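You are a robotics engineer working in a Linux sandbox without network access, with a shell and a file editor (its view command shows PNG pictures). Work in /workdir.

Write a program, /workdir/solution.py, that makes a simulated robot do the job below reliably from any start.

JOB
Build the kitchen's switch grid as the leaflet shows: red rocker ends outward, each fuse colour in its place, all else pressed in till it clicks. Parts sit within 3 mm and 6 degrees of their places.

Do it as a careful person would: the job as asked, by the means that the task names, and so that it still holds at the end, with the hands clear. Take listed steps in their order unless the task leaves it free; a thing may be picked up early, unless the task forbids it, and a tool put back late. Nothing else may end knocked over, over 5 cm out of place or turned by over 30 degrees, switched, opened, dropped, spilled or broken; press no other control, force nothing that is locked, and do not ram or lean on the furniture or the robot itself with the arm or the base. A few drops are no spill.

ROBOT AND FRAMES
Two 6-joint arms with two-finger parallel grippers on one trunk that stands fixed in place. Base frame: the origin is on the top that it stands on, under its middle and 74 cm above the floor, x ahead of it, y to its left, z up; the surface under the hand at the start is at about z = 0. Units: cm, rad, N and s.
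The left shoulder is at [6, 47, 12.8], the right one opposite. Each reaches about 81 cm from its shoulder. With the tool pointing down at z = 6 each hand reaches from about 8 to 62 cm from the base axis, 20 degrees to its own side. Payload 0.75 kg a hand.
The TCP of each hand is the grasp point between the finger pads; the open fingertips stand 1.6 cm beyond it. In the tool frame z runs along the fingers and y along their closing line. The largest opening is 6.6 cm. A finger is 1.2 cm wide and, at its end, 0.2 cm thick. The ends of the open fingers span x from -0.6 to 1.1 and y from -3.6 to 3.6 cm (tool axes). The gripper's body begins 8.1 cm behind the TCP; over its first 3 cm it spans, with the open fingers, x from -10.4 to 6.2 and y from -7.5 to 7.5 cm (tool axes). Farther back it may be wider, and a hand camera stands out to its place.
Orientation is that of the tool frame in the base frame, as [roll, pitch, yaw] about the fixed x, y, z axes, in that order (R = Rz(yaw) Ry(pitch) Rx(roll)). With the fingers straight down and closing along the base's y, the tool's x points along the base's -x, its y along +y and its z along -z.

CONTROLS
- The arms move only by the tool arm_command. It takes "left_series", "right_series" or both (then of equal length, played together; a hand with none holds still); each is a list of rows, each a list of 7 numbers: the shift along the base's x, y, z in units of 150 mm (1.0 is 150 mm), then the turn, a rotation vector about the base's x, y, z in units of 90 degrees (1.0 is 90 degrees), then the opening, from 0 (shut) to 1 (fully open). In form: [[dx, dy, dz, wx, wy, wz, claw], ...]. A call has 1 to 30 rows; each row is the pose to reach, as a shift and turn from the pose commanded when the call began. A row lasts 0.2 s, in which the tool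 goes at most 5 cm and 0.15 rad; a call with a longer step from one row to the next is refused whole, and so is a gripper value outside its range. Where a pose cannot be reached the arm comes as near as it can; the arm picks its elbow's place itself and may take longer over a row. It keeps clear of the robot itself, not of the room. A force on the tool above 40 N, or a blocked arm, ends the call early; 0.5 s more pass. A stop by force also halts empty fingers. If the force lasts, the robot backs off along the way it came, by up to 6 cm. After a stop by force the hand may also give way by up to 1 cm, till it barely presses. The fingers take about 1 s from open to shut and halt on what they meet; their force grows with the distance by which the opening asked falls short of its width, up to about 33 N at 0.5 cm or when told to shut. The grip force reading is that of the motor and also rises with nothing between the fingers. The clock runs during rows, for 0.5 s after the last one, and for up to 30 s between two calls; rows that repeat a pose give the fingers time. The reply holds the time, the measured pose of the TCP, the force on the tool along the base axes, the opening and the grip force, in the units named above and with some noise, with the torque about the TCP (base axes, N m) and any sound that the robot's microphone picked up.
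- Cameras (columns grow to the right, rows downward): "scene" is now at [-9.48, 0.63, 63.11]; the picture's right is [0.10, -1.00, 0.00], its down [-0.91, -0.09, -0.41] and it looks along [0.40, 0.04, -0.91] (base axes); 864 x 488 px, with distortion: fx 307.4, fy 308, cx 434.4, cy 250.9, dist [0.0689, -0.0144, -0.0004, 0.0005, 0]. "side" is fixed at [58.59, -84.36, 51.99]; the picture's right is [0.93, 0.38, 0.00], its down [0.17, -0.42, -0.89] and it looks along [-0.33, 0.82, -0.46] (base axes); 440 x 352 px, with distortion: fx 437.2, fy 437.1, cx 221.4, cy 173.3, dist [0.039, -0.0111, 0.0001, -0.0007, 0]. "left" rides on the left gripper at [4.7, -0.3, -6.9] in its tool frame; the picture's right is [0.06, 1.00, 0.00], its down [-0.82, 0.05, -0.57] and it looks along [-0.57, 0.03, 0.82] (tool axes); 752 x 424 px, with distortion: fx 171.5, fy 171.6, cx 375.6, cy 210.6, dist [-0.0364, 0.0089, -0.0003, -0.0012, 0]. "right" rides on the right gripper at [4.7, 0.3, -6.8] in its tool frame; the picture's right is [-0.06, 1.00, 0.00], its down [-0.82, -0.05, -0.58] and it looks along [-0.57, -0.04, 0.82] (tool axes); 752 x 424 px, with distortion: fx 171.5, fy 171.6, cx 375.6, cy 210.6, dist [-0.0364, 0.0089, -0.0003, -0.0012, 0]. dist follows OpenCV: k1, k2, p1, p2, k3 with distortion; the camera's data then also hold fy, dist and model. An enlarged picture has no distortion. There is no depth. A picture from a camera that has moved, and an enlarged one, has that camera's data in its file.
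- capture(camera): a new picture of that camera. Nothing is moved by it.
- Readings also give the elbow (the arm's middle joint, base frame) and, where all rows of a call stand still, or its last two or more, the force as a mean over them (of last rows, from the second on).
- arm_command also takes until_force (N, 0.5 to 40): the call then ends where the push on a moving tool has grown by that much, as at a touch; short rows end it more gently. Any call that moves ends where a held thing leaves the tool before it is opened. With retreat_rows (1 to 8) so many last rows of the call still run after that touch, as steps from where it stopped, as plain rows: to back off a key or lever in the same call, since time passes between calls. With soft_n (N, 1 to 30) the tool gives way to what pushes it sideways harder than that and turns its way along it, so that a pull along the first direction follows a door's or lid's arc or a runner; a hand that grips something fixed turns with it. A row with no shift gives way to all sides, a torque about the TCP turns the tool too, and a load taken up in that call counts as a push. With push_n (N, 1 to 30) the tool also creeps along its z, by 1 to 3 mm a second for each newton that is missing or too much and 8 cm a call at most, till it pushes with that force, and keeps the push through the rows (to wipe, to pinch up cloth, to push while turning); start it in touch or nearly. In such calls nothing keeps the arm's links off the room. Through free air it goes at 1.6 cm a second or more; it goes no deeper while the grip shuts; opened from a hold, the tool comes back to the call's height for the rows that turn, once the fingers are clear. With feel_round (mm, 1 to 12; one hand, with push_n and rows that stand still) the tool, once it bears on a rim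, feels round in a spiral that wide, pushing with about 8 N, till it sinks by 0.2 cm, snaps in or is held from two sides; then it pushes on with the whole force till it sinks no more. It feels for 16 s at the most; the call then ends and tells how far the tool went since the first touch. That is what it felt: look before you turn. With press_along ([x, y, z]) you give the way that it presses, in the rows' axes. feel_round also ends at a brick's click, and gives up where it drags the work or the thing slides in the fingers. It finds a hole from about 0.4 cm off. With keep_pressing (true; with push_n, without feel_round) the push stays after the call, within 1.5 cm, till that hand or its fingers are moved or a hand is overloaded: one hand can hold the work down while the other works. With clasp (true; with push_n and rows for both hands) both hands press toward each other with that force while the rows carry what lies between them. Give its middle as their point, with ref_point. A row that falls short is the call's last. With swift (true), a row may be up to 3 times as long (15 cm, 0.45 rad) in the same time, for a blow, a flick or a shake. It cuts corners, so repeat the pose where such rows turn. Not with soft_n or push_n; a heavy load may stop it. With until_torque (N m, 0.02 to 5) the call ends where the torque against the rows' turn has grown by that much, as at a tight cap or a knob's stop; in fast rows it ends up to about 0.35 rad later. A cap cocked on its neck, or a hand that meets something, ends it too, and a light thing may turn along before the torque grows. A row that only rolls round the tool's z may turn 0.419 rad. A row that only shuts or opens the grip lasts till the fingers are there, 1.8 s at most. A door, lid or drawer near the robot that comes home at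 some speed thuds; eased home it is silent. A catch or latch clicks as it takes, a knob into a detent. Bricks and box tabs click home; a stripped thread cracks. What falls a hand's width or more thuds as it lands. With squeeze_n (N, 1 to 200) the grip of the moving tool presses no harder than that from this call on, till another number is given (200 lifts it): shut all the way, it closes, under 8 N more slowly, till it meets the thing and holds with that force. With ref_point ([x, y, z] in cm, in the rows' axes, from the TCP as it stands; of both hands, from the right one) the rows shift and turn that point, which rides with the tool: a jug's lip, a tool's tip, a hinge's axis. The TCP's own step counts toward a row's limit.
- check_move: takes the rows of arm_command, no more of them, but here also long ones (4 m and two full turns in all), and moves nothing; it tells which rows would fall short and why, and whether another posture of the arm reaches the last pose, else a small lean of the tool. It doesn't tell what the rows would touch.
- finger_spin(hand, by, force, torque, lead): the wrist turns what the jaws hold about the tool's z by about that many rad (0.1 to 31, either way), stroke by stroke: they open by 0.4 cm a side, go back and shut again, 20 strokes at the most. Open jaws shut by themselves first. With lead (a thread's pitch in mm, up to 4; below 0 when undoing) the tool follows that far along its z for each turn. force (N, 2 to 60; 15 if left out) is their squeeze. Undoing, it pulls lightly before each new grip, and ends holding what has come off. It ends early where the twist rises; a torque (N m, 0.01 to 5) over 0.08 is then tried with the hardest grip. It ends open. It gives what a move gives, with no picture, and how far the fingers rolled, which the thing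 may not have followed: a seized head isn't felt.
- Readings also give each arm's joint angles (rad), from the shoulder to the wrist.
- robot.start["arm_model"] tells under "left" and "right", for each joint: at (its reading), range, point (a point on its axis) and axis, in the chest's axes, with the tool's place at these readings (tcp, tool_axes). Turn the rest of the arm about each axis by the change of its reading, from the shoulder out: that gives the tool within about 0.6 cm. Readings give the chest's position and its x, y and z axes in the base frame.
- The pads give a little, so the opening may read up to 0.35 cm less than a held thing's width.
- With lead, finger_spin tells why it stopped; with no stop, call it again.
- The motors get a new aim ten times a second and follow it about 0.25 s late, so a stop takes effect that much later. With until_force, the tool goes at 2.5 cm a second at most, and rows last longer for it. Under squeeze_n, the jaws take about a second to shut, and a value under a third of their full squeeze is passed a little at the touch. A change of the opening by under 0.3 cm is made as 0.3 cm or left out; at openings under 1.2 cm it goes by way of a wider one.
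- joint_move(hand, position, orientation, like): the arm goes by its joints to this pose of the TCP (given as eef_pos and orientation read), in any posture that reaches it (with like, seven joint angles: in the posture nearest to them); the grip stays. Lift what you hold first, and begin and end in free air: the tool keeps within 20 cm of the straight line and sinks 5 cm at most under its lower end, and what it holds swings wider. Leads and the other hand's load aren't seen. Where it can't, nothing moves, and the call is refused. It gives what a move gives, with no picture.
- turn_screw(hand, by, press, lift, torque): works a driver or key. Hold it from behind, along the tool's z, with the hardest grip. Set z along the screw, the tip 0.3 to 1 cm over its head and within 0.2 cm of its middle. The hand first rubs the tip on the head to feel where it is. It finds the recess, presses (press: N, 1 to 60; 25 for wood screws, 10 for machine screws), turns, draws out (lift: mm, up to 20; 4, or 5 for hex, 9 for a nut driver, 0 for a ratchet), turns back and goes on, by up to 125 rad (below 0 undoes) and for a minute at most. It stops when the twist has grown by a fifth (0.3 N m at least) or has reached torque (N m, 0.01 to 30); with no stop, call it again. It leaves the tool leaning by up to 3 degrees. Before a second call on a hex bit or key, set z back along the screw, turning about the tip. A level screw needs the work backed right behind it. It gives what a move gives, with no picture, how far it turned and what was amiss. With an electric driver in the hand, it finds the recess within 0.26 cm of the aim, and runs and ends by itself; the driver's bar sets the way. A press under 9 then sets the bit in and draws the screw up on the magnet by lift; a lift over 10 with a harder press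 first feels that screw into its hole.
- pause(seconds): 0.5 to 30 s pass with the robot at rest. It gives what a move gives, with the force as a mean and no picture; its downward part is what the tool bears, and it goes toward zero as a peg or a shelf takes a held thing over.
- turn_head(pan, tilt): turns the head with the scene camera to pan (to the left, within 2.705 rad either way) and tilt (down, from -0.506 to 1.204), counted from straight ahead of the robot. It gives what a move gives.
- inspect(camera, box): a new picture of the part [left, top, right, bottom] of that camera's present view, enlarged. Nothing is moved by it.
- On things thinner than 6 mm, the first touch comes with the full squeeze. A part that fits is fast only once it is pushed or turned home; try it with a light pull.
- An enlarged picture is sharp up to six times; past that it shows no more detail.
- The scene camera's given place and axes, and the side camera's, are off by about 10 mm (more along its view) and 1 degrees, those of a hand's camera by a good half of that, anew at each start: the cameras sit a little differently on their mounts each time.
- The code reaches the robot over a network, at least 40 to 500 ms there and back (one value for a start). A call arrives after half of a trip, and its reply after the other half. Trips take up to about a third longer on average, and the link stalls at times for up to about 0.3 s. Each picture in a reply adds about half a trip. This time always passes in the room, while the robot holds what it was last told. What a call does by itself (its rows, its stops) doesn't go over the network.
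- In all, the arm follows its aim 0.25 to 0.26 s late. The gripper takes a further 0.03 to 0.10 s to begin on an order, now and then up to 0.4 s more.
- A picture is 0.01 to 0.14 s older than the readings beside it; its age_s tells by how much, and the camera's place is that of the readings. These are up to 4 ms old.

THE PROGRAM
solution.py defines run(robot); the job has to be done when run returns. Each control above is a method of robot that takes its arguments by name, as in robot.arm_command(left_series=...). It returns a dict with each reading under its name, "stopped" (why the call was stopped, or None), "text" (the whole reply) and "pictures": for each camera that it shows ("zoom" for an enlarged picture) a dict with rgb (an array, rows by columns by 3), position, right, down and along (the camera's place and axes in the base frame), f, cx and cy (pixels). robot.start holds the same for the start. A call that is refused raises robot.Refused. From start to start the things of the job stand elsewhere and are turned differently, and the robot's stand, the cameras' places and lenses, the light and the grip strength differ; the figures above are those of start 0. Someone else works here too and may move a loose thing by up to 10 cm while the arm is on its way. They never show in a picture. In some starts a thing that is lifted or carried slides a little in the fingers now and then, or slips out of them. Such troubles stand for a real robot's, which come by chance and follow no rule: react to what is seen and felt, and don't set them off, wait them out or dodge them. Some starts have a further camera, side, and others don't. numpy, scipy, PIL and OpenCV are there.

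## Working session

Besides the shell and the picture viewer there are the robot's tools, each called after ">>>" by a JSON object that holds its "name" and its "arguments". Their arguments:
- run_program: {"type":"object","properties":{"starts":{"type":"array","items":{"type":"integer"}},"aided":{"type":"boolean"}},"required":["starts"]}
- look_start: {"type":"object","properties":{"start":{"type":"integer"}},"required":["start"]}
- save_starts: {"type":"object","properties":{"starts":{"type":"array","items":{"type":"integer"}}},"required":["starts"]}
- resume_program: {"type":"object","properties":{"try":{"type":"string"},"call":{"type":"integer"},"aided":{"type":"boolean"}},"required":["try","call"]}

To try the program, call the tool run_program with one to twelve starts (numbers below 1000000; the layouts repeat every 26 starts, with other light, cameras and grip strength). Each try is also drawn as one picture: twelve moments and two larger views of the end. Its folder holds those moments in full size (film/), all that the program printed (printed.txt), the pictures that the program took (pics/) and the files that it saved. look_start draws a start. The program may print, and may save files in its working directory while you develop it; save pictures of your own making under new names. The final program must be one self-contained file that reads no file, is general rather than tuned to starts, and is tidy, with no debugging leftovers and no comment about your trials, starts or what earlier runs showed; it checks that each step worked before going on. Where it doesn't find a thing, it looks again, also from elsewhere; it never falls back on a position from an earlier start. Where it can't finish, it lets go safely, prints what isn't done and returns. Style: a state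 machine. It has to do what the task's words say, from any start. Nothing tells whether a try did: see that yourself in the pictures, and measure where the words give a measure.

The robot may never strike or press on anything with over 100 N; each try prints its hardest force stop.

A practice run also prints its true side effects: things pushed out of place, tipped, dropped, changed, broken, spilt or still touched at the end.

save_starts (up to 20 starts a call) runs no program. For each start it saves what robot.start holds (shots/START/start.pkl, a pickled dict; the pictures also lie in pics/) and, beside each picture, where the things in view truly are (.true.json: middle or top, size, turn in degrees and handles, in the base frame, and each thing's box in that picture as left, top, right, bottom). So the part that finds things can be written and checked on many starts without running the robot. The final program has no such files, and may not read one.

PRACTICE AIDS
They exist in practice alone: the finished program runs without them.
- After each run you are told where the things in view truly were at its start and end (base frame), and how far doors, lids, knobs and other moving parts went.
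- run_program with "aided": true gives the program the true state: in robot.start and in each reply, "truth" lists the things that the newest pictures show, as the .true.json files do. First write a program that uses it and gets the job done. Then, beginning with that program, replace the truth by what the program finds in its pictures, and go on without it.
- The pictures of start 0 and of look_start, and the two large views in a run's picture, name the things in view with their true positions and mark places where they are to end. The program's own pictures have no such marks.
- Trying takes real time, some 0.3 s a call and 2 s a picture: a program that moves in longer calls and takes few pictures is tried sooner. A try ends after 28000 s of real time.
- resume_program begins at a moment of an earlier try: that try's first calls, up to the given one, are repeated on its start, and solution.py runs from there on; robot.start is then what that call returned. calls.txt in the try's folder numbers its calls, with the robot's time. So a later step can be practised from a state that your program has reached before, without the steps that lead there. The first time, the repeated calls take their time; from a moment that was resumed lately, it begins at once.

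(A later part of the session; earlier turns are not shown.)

View /workdir/v/a.png

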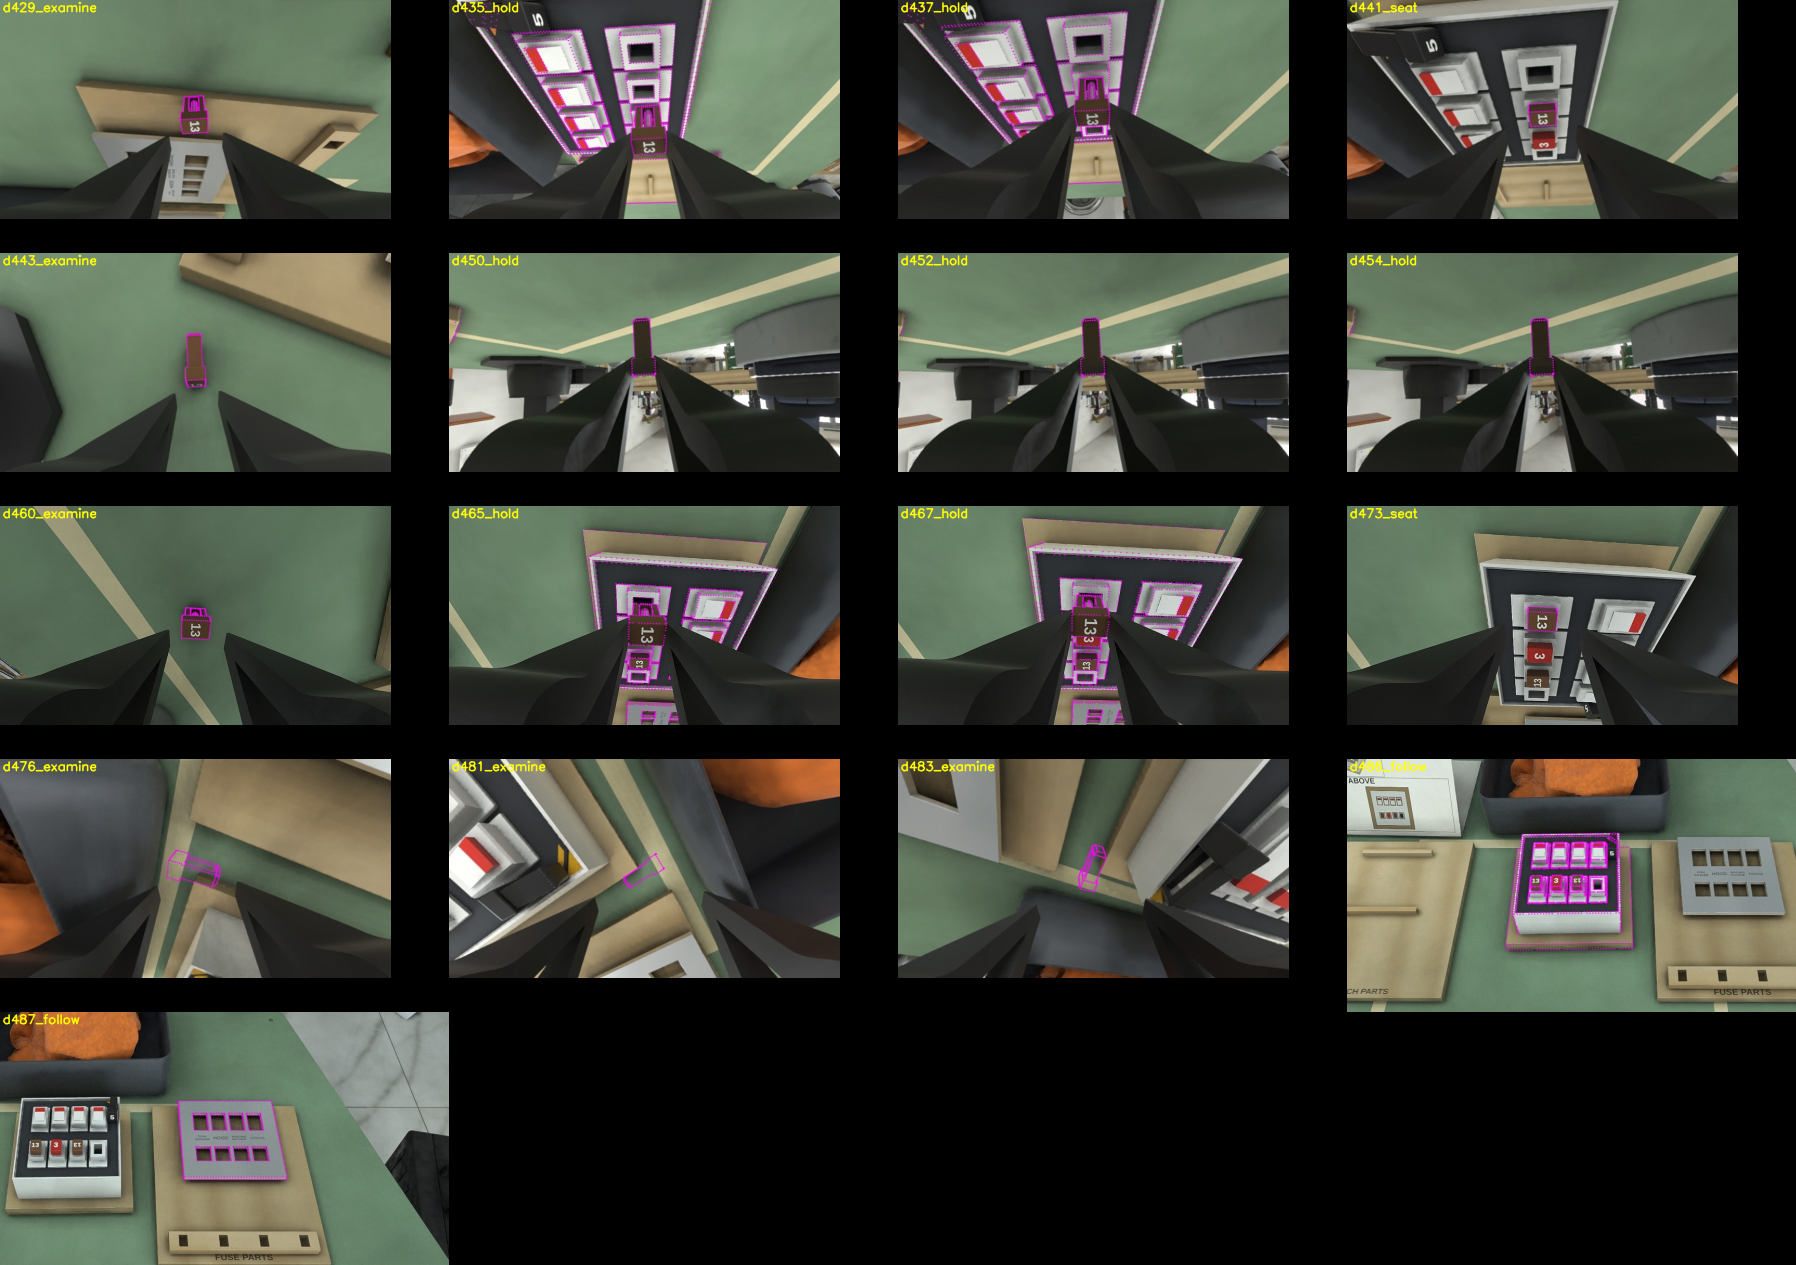

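```bash
cd /workdir; wc -l src/*.py; ls runs | tail -20
```

```text
   191 src/a_geometry.py
   148 src/b_things.py
   207 src/c_vision.py
   262 src/d_search.py
    67 src/e_chain.py
   258 src/f_arm.py
   410 src/g_world.py
   322 src/h_plan.py
   524 src/i_job.py
  2389 total
015_start0
015_start1
015_start2
015_start3
016_start57
016_start63
016_start67
016_start68
017_start52
017_start53
017_start55
017_start56
017_start59
017_start61
017_start62
017_start65
018_start66
018_start69
018_start70
018_start71
```

```bash
cd /workdir; cat src/i_job.py
```

```text
# ---------------------------------------------------------------- the job

HOUSING_PLAY = np.diag([0.3, 0.3, 0.02, 0.002, 0.002, 0.02]) ** 2
IN_FINGERS = np.array([0.2, 0.07, 0.2, 0.02, 0.04, 0.02])     # how far a part may sit from where it was gripped
SLIDES = [*(pose(way * axis) for axis in (EX, EZ) for way in (-0.35, 0.35)), *(turn(EY, angle) for angle in (-0.35, -0.15, 0.15, 0.35))]
AROUND = np.array([0, 0.7, -0.7, 1.5, -1.5, 2.3, -2.3, 3.1])
DITHERS = 0.12 * np.array([[0 * way, way, -way] for way in (0 * EX, EX, EY)])


class Job:
    """A state machine: each state is a method that does one step, checks it and returns the next state."""

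    def __init__(self, robot):
        self.robot = robot
        self.arms = [Arm(robot, hand) for hand in ('left', 'right')]
        self.world = World(robot, self.arms)
        self.plan = self.lost_at = self.gripped = None
        self.after_trouble, self.visits = self.begin, collections.Counter()

    def step(self, state):
        """Runs a state and returns the next one, or None where too many have passed without a part going home."""
        self.visits[state.__name__] += 1
        if self.visits[state.__name__] > 30 or self.visits[self.after_trouble.__name__] > 12:
            return None
        try:
            return state()
        except Exception as trouble:
            print(f'{state.__name__}: {trouble}')
            dev_trouble(trouble)  # dev
            return self.after_trouble

    # ------------------------------------------------------------ helpers

    @property
    def arm(self):
        return self.plan.arm

    def tip_for(self, height=0.0):
        """The pose of the tips that has the held part this high over its goal."""
        return raised(self.plan.goal, height) @ inv(self.arm.held.T)

    def place_of_foot(self):
        """How far the held part's foot is from where it is to end."""
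        foot = (0, 0, self.arm.held.shape.low[2])
        return apply(self.arm.tip @ self.arm.held.T, foot) - apply(self.plan.goal, foot)

    def travel(self, arm, goal, opening=None):
        for other in self.arms:
            if other is not arm:
                self.park(other)
        way = way_to(arm, self.world.relief(), goal)
        if opening is not None:
            arm.claw = min(opening / arm.FULL_OPENING, 1.0)
        try:
            arm.move(*way, pace=arm.FAST)
        except Trouble:
            self.world.fumbles.append(goal)
            raise

    def park(self, arm):
        rest = pointing_down(24, 45 * arm.side, 24)
        if gap(arm.tip, rest)[0] > 4:
            arm.move(*(way_to(arm, self.world.relief(), rest) if self.world.stands else [rest]), pace=arm.FAST)

    def look(self, arm, point, zoom=1.8):
        view = arm.look(apply(inv(arm.tip), point), zoom)
        self.world.orient(arm, view, self.world.landmarks())
        return view

    def look_at(self, arm, part):
        return self.look(arm, part.middle, 1.3 if part.kind in World.LARGE else 1.8)

    def still_holds(self):
        """Tells whether the part is between the fingers, and notes where it fell if not."""
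        arm, held = self.arm, self.arm.held
        if arm.width < 0.6:
            arm.held, self.lost_at = None, arm.tip[:3, 3]
            if held.kind in World.LARGE:
                T = arm.tip @ held.T
                self.world.add(Thing(held.kind, level(*T[:2, 3], 2.5, heading(T))))
        return arm.held is not None

    def check_hold(self, view):
        """Measures how the part sits in the fingers, and tells whether that is as planned."""
        arm, held, grip = self.arm, self.arm.held, self.plan.grip
        if not self.still_holds():
            raise Trouble(f'the {held.kind} has slipped out')
        view.riders, others = arm.in_view()[:1], [*self.world.landmarks(), *self.world.loose]
        axes = np.kron(np.eye(2), arm.tip[:3, :3])
        give = axes @ np.diag(IN_FINGERS ** -2) @ axes.T

        def fitted(T):
            return Fit([view], [(held.shape, arm.tip @ T)], arm.tip @ T, others, (9, 6, 3, 2), give, 500)

        fit = fitted(self.gripped)
        first = fit.support  # dev
        if fit.support < 0.45 or gap(fit.T, arm.tip @ self.gripped)[1] > 0.04:
            slid = max((fitted(slide @ self.gripped) for slide in SLIDES), key=lambda f: f.support * f.count)
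            if slid.support * slid.count > (1.25 * fit.support + 0.03) * fit.count:
                fit = fitted(inv(arm.tip) @ slid.T)
                self.gripped = inv(arm.tip) @ fit.T
        print('    hold sup %.2f (%.2f) n %d' % (fit.support, first, fit.count), (offset(inv(arm.tip) @ fit.T, held.T) * (10, 10, 10, 57, 57, 57)).round(1))  # dev
        dev_picture(view, [(held.shape, fit.T), *self.world.landmarks()], (), 'hold')  # dev
        seen = fit.support > (0.1 if held.kind in FUSES else 0.19)
        if seen:
            arm.held = Thing(held.kind, inv(arm.tip) @ fit.T, held.sure)
        if seen and len(kin_of(held.kind)) > 1 and not held.sure:
            sighting = Sighting([view], held.kind, fit.T, others, 0.2, 4 * give)
            known = identified([view], self.world.possible(held.kind), sighting, others, Thing(held.kind, fit.T))
            if known.kind != held.kind or gap(known.T, fit.T)[1] > 1:
                self.gripped = inv(arm.tip) @ known.T
                arm.held = Thing(known.kind, self.gripped)
            arm.held.sure = known.sure
        distance, angle = gap(inv(arm.held.T), grip.T)
        if seen and arm.held.kind == held.kind and distance < 0.55 and angle < 0.2:
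            return True
        self.plan.grip = grip.changed(inv(arm.held.T), seen and inv(arm.held.T)[2, 2] < -0.75)
        return False

    def sight_seat(self, view):
        """Corrects the goal by the housing as this view shows it, and tells whether it does."""
        world, plan = self.world, self.plan
        if plan.seat.kind == 'plate' and self.arm.held:
            view.white = SHADED
        elif plan.seat.kind in World.LARGE:
            world.orient(self.arm, view, [thing for thing in world.large.values() if thing is not world.housing])
        motion = world.orient(self.arm, view, [world.housing, *world.seated()], HOUSING_PLAY)
        if motion is not None:
            T = motion @ world.housing.T
            print('    housing', (offset(T, world.housing.T) * (10, 10, 10, 57, 57, 57)).round(1))  # dev
            plan.goal, world.housing.T = plan.seat.nearest(T, plan.goal), level(*T[:2, 3], 0, heading(T))
        return motion is not None

    def seat_view(self, height):
        """A view of the point this high over the goal, wide enough to show the housing too."""
        point, kind = apply(inv(self.arm.tip), raised(self.plan.goal, height)[:3, 3]), self.plan.seat.kind
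        return self.arm.look(point, 1.3 if kind in ('grommet', *World.LARGE) else 1.8)

    def peck(self, shift):
        """Lowers the part lightly onto its seat, and tells whether it enters."""
        arm, seat = self.arm, self.plan.seat
        for deeper in (0.5, 0.95):
            arm.move(shifted(self.tip_for(seat.depth - deeper), shift), force=-2.0 * EZ, pace=arm.SLOW)
            *aside, height = self.place_of_foot()
            print('    peck', deeper, (self.place_of_foot() * 10 - (0, 0, 10 * seat.depth)).round(1), arm.force)  # dev
            if height < max(seat.depth - 0.5, seat.depth / 2):
                return True
            if arm.force[2] > 6 and np.hypot(*aside) > 0.12:
                break
        return False

    def push(self, goal, most):
        """Pushes straight down at a pose of the tips, harder and harder, till something clicks or goes amiss."""
        arm, force, more = self.arm, 0.0, 7.0
        with contextlib.suppress(Trouble):
            while not arm.clicked and more > 1.5 and force < most:
                force += more
                arm.move(goal, force=-force * EZ, pace=arm.SLOW)
                print('    push %d' % force, (offset(arm.tip, goal) * (10, 10, 10, 57, 57, 57)).round(1), arm.force, arm.width)  # dev
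                *aside, height = offset(arm.tip, goal)[:3]
                if np.hypot(*aside) > 0.45 or not -0.5 < height < self.plan.seat.play + (0.3 if force > 10 else 0.7):
                    break
                more = min(7.0, (most - np.linalg.norm(arm.force)) / 1.4)

    def let_go(self):
        """Opens the fingers as wide as there is room for, and draws them out."""
        arm, held = self.arm, self.arm.held
        relief = self.world.relief()
        if held.kind in World.LARGE:
            relief = Relief([(held.shape, arm.tip @ held.T)], relief.heights)
        openings = [round(min(arm.width + room, 6.6), 1) for room in (2.4, 1.6, 1.1, 0.7)]
        free = [opening for opening in openings if headroom(relief, arm.tip, finger_points(opening), 0.125) > -0.05]
        arm.held = None
        arm.move(arm.tip, arm.tip, (free + openings[-1:])[0], raised(backed(arm.tip, 1.0), 2.2), touching=True)

    def lower(self):
        """Brings the held part down to its goal on the table, and leaves it there."""
        plan, arm = self.plan, self.arm
        arm.move(self.tip_for(0.6))
        arm.move(self.tip_for(), force=-1.5 * EZ, pace=arm.SLOW)
        print('    down', (offset(arm.tip, self.tip_for()) * (10, 10, 10, 57, 57, 57)).round(1), arm.force)  # dev
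        part = Thing(arm.held.kind, pose((*(arm.tip @ arm.held.T)[:2, 3], plan.goal[2, 3]), plan.goal[:3, :3]), arm.held.sure)
        try:
            self.let_go()
        finally:
            self.world.add(part)

    def fill_seat(self):
        self.world.fill(self.plan.seat)
        self.visits.clear()
        return self.choose

    # ------------------------------------------------------------ states: getting ready

    def begin(self):
        """Clears the view and maps the table; each new try is made with the head turned otherwise."""
        for arm in self.arms:
            self.park(arm)
        self.robot.turn_head(pan=0.08 * (self.visits['begin'] // 2) * (-1) ** self.visits['begin'], tilt=1.0)
        self.world.map_table()
        self.world.map_surroundings()
        self.world.survey()
        self.after_trouble = self.calibrate
        return self.calibrate

    def calibrate(self):
        """Measures, from a few poses over the table, where each hand's camera and fingers truly are."""
        for arm in self.arms[::-1]:
            views, shift = [], 2.0 * (self.visits['calibrate'] - 1)
            for x, y, yaw, slant in ((26, 27, -0.3, 0), (24, 20, -1.8, 0.35), (24, 22, 0.7, -0.45), (21, 14, -0.6, 0)):
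                self.travel(arm, pointing_down(x, (y + shift) * arm.side, 15, yaw * arm.side, slant), arm.FULL_OPENING)
                views.append(arm.look((0, 0, 4), 1.5))
            arm.find_fingers(views)
            oriented = 0
            for view in views:
                arm.calibration.travelled(1.5)
                oriented += self.world.orient(arm, view, self.world.landmarks()) is not None
            if oriented < 2:
                raise Trouble(f'the {arm.hand} camera does not show the boards')
        self.after_trouble = self.recover
        return self.choose

    # ------------------------------------------------------------ states: fetching a part

    def choose(self):
        """Picks the part to go on with, first one that lies on the housing, and plans its way."""
        world = self.world
        if not world.open_seats():
            return None
        parts = world.candidates()
        if not parts:
            return self.search
        for group, daring in itertools.product((list(filter(world.on_housing, world.loose)), parts), (0.0, 0.5, 1.0)):
            self.plan = None
            for part in group:
                if world.on_housing(part) and part.looks < 2:
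                    self.plan = Plan(0, None, part, None, part.T)
                    return self.look_closer
                if not self.plan or self.plan.cost > EASY:
                    self.plan = cheapest([self.plan, Planner(world, self.arms, part, daring).best()])
            if self.plan:
                return self.approach
        part = parts[self.visits['look_closer'] % len(parts)]
        self.plan, part.failures = Plan(0, None, part, None, part.T), max(part.failures, 1)
        return self.look_closer

    def look_closer(self):
        """Looks at a part from above, and from further sides till the views leave no doubt of it."""
        world, arm, part, grip, views = self.world, self.arm, self.plan.part, self.plan.grip, []
        yaw = heading(part.T @ grip.T @ pose(R=DOWN)) if grip else 0.4 * self.visits['look_closer']
        part.looks = 0
        while len(views) <= world.doubts(part) or not world.examine(views, part):
            if len(views) == 3 or (part.failures > 3 and part in world.loose):
                self.lost_at = part.middle
                world.misses.append(part.middle)
                world.loose = [other for other in world.loose if other is not part]
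                raise Trouble(f'the {part.kind} is not where it was')
            arm, tip = easiest([arm] if arm else self.arms, world.relief(), part.middle, 5, yaw + AROUND, 6.6, views)
            if not arm:
                part.looks = 2
                break
            self.travel(arm, tip, 6.6)
            views.append(self.look_at(arm, part))
        return self.rethink(part, None)

    def rethink(self, part, hovering):
        """Plans anew for a part that has been looked at, and returns the state to go on with."""
        if part not in self.world.candidates() and not self.world.on_housing(part):
            return self.choose
        self.plan = next(filter(None, (Planner(self.world, self.arms, part, daring).best(hovering) for daring in (0.0, 0.5, 1.0))), None)
        return self.approach if self.plan else self.choose

    def approach(self):
        """Hovers over the part, takes a close look at it and adapts the plan to that."""
        plan, arm, part = self.plan, self.arm, self.plan.part
        dev_plan(plan)  # dev
        if part.looks < (2 if self.world.doubts(part) else sights(part.T @ plan.grip.T, HOVER)[2] < STEEP):
            return self.look_closer
        self.travel(arm, backed(part.T @ plan.grip.T, HOVER), plan.grip.opening)
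        kind, before = part.kind, part.T
        if not self.world.examine([self.look_at(arm, part)], part) and part.looks < 2:
            part.failures += 1
            return self.look_closer
        distance, angle = gap(part.T, before)
        if part.kind == kind and distance < 0.35 and angle < 0.1:
            return self.grasp
        if self.rethink(part, arm) == self.choose:
            return self.choose
        goal = part.T @ self.plan.grip.T
        if not hovers_at(self.arm, goal):
            if self.visits['approach'] < 4 * (self.visits['grasp'] + 1):
                return self.approach
            self.travel(self.arm, backed(goal, HOVER), self.plan.grip.opening)
        dev_plan(self.plan)  # dev
        return self.grasp

    def grasp(self):
        """Takes the part, and checks by the opening that it is held as meant."""
        plan, arm, part, grip = self.plan, self.arm, self.plan.part, self.plan.grip
        goal, width = part.T @ grip.T, None
        self.world.fumbles.append(goal)
        part.looks, part.failures = 0, part.failures + 1
        arm.move(grip.opening, backed(goal, HOVER - 0.8))
        arm.move(backed(goal, OVERSHOOT))
        print('    landed', (offset(inv(goal) @ arm.tip, np.eye(4)) * (10, 10, 10, 57, 57, 57)).round(1), arm.force)  # dev
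        for _ in range(2):
            aside, across, deeper = apply(inv(goal), arm.tip[:3, 3])
            if deeper > -0.5 and max(abs(aside) / 0.25, abs(across) / 0.35, -deeper / 0.18, deeper / 0.25) > 1:
                arm.correct(backed(goal, OVERSHOOT * (deeper > 0)))
                print('    again ', (offset(inv(goal) @ arm.tip, np.eye(4)) * (10, 10, 10, 57, 57, 57)).round(1), arm.force)  # dev
        if apply(inv(goal), arm.tip[:3, 3])[2] > -0.4:
            arm.move(0.0, hold=1)
            width = arm.width
            print('    width %.2f of %.2f' % (arm.width, grip.width), (offset(inv(goal) @ arm.tip, np.eye(4)) * (10, 10, 10, 57, 57, 57)).round(1))  # dev
        if width is None or not (0.7 if grip.rough else grip.width - 0.4) < width < grip.width + 0.3:
            part.sure = False
            arm.move(grip.opening, backed(arm.tip, HOVER), touching=True)
            return self.choose
        self.world.fumbles.pop()
        self.world.remove(part)
        self.gripped = shifted(inv(grip.T), offset(inv(arm.tip) @ part.T, inv(grip.T))[:3] * (1, 0, 1))
        arm.held = Thing(part.kind, self.gripped, part.sure)
        self.visits['replan'] = self.visits['line_up'] = self.visits['insert'] = 0
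        return self.line_up if plan.seat else self.set_down

    def replan(self):
        """Finds a new way for the part that is in the hand; if there is none, it goes back where it was."""
        arm, grip, part = self.arm, self.plan.grip, Thing(self.arm.held.kind, self.plan.part.T)
        plans = (Planner(self.world, self.arms, part, daring).onward(arm, grip) for daring in (0.0, 0.5, 1.0))
        self.plan = next(filter(None, plans), Plan(0, arm, part, grip, part.T))
        dev_plan(self.plan)  # dev
        return self.line_up if self.plan.seat else self.set_down

    def set_down(self):
        """Puts the part on the table, to take it again in a better way."""
        self.travel(self.arm, self.tip_for(2.5))
        if not self.check_hold(self.look(self.arm, self.arm.tip[:3, 3], 1.6)) and self.visits['replan'] < 2:
            return self.replan
        self.lower()
        return self.choose

    # ------------------------------------------------------------ states: putting a part in

    def line_up(self):
        """Brings the part to just over its seat, stage by stage and by sight."""
        plan, arm, seat = self.plan, self.arm, self.plan.seat
        if self.visits['line_up'] > 6:
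            plan.grip = plan.grip.changed(inv(arm.held.T), False)
            return self.replan
        large, stages = seat.kind in World.LARGE, list(seat.stages)
        if large:
            self.travel(arm, beside(arm, self.world.relief(), self.tip_for(stages[0])))
            if not self.sight_seat(arm.look((0, 0, 0), 1.0)):
                raise Trouble('the housing is not where it was')
            arm.move(self.tip_for(stages[0]))
        else:
            self.travel(arm, self.tip_for(stages[0]))
        for looks in range(len(stages) + 3):
            view = self.seat_view(seat.depth)
            if not self.sight_seat(view) and not large and (looks == 0 or seat.kind != 'grommet'):
                raise Trouble('the housing is not where it was')
            if not self.check_hold(view):
                return self.replan
            print('    over', (offset(arm.tip @ arm.held.T, raised(plan.goal, stages[0])) * (10, 10, 10, 57, 57, 57)).round(1))  # dev
            in_line = np.hypot(*self.place_of_foot()[:2]) < 0.3 and gap(arm.tip, self.tip_for())[1] < (0.02 if large else 0.04)
            if in_line and len(stages) == 1:
                break
            if len(stages) > 1 and (in_line or not large or looks > 1):
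                stages.pop(0)
            arm.move(self.tip_for(stages[0]))
        return self.lay_plate if seat.kind == 'plate' else self.insert

    def insert(self):
        """Lowers the part into its seat; where it lands on the rim, it is lifted and aimed again."""
        arm, seat, bias = self.arm, self.plan.seat, np.zeros(3)
        arm.clicked = False
        dithers = DITHERS[(self.visits['insert'] - 1) % len(DITHERS)]
        for dither, coming in zip(dithers, np.roll(dithers, -1, 0)):
            if self.peck(bias + dither):
                return self.push_home
            bias -= 0.5 * (self.place_of_foot() - dither) * (1, 1, 0)
            arm.move(shifted(self.tip_for(seat.stages[-1]), bias + coming))
        if self.visits['insert'] > 2:
            arm.feel_round(4, 8)
            print('    felt', (self.place_of_foot() * 10 - (0, 0, 10 * seat.depth)).round(1), arm.force)  # dev
            if self.place_of_foot()[2] < max(seat.depth - 0.5, seat.depth / 2):
                return self.push_home
            arm.move(raised(arm.tip, 1.0), touching=True)
        return self.line_up

    def push_home(self):
        """Pushes the part in with the fingers that hold it; only the fuse carriers go in without a click."""
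        arm, seat = self.arm, self.plan.seat
        self.push(self.tip_for(), 7 if seat.kind in FUSES else 37)
        height = self.place_of_foot()[2]
        if not -0.45 < height < seat.play and not (arm.clicked and height < 1.0):
            arm.move(raised(arm.tip, max(seat.depth + 0.6 - height, 0.5)), touching=True)
            return self.line_up
        self.visits['press'] = 0
        self.let_go()
        return self.fill_seat() if arm.clicked else self.check_seat

    def lay_plate(self):
        """The fingers reach through the plate's windows, so it is only started on the bezels and then let fall."""
        arm, seat, bias = self.arm, self.plan.seat, np.zeros(3)
        arm.clicked = False
        for _ in range(6):
            arm.move(shifted(self.tip_for(seat.depth - 0.45), bias), force=-2.0 * EZ, pace=arm.SLOW)
            print('    peck', (offset(arm.tip @ arm.held.T, raised(self.plan.goal, seat.depth)) * (10, 10, 10, 57, 57, 57)).round(1), arm.force)  # dev
            miss = self.place_of_foot() * (1, 1, 0)
            if np.linalg.norm(miss) < 0.09:
                break
            bias -= 0.5 * miss
            arm.move(shifted(self.tip_for(seat.stages[-1]), bias))
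        if np.linalg.norm(miss) >= 0.09 or self.visits['lay_plate'] % 2 == 0:
            arm.feel_round(3, 8)
            print('    felt', (offset(arm.tip @ arm.held.T, raised(self.plan.goal, seat.depth)) * (10, 10, 10, 57, 57, 57)).round(1), arm.force)  # dev
        self.visits['press'] = 0
        self.let_go()
        return self.check_seat

    def check_seat(self):
        """Looks whether a part that has not clicked is in its seat, and if so how it is to go on."""
        plan, seat, world = self.plan, self.plan.seat, self.world
        view = self.seat_view(0)
        self.sight_seat(view)
        others, spread = world.landmarks(), (0.2, 0.2, 0.3, 0.04, 0.04, 0.04)
        part = finest(Sighting([view], seat.kind, raised(plan.goal, height), others, 0.3, spread) for height in (0.1, 0.5, 0.9))
        step = offset(part.T, plan.goal)
        print('    seat sup %.2f q%.2f' % (part.fit.support, part.quality), (step * (10, 10, 10, 57, 57, 57)).round(1))  # dev
        dev_picture(view, [part], others, 'seat')  # dev
        seen = part.cover.share(FUSES[seat.kind]) > 0.35 if seat.kind in FUSES else part.fit.support > 0.2
        if not seen:
            self.lost_at = plan.goal[:3, 3]
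            if seat.kind in World.LARGE:
                world.add(Thing(seat.kind, raised(plan.goal, seat.depth)))
            raise Trouble(f'the {seat.kind} is not in its seat')
        if np.hypot(*step[:2]) < 0.4 and step[2] < seat.play + 0.15 and lean(part.T) < 0.12:
            if seat.kind in FUSES or (self.visits['press'] >= 2 and self.visits['check_seat'] > 8):
                return self.fill_seat()
            if self.visits['press'] < 2:
                return self.press
        world.add(Thing(seat.kind, part.T, True))
        return self.choose

    def press(self):
        """Presses the part home with the shut fingers, the second time as hard as the arm allows."""
        plan, arm, kind = self.plan, self.arm, self.plan.seat.kind
        point = {'switch': (0, -1.45, BEZEL_TOP), 'holder': (0, 1.08, BEZEL_TOP)}.get(kind, (0, 0, SHAPES[kind].high[2]))
        yaws = heading(plan.goal) + np.pi * (np.round((heading(arm.tip @ pose(R=DOWN)) - heading(plan.goal)) / np.pi) + np.arange(2))
        _, goal = easiest([arm], self.world.relief(), apply(plan.goal, point), 0, yaws, 0.0)
        goal = pose(apply(plan.goal, point), (arm.tip if goal is None else goal)[:3, :3])
        goal = raised(goal, 0.5 * abs(goal[2, 0]))
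        arm.move(raised(arm.tip, 0.5), 0.0, raised(goal, 3.2))
        arm.settle(raised(goal, 1.3), 0.2)
        self.push(goal, 37 if self.visits['press'] < 2 else 48)
        arm.move(raised(arm.tip, 3.0), 4.0, touching=True)
        return self.fill_seat() if arm.clicked else self.check_seat

    # ------------------------------------------------------------ states: after trouble, and at the end

    def recover(self):
        """Takes the hands out of the way and looks at everything again."""
        for arm in self.arms:
            if arm.tip[2, 3] < 12:
                arm.move(*([] if arm.held else [min(arm.width + 0.8, 6.6)]), raised(arm.tip, 3.5), touching=True)
            if arm.held:
                arm.move(0.0, hold=1)
                self.still_holds()
            self.park(arm)
        for thing in list(self.world.large.values()):
            if 'board' not in thing.kind and not self.world.follow(thing):
                print(f'the {thing.kind} is not to be seen')
        if any(arm.held for arm in self.arms):
            return self.replan
        self.world.survey()
        return self.choose if self.world.complete() else self.search

    def search(self):
        """Looks for parts that are missing: on the housing, where one was lost, and then with the hands' cameras all over the table."""
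        world, housing, relief = self.world, self.world.housing.T[:2, 3], self.world.relief()
        kinds, views = kin_of(world.open_seats()[0].kind), []
        places = [housing, housing + (12, 0), *((x, y) for y in (18, -18, 36, -36, 0) for x in (40, 18))]
        if self.lost_at is not None:
            places.insert(0, self.lost_at[:2])
            world.adopt(world.parts_in(world.scene_view(world.housing.middle, 1350), kinds, housing, (12, 12), True))
        for place in places:
            if world.complete():
                break
            point = np.r_[place, min(relief.at(np.array(place), 2.0), RIM)]
            arm, tip = easiest(self.arms, relief, point, 12, self.visits['search'] - 1 + AROUND, 6.6, views[-1:])
            if arm:
                self.travel(arm, tip, 6.6)
                views.append(self.look(arm, point, 1.7))
                world.adopt(world.parts_in(views[-1], kinds, place, (12, 12), True))
        self.lost_at = None
        if world.candidates():
            return self.choose
        world.misses, world.loose = [], []
        raise Trouble(f'no {world.open_seats()[0].kind} is to be found')

    def finish(self):
        """Puts back what is still in a hand, takes the hands away and tells what is not done."""
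        for arm in self.arms:
                if arm.held:
                    self.plan.goal = self.plan.part.T
                    self.travel(arm, self.tip_for(2.5))
                    self.lower()
                self.park(arm)
        missing = [seat.kind for seat in self.world.seats(False)]
        print('not in place: ' + ', '.join(missing) if missing else 'the switch grid is built')


def run(robot):
    cv2.setNumThreads(1)
    job = Job(robot)
    state = job.begin
    while state:
        state = job.step(state)
    job.finish()
```

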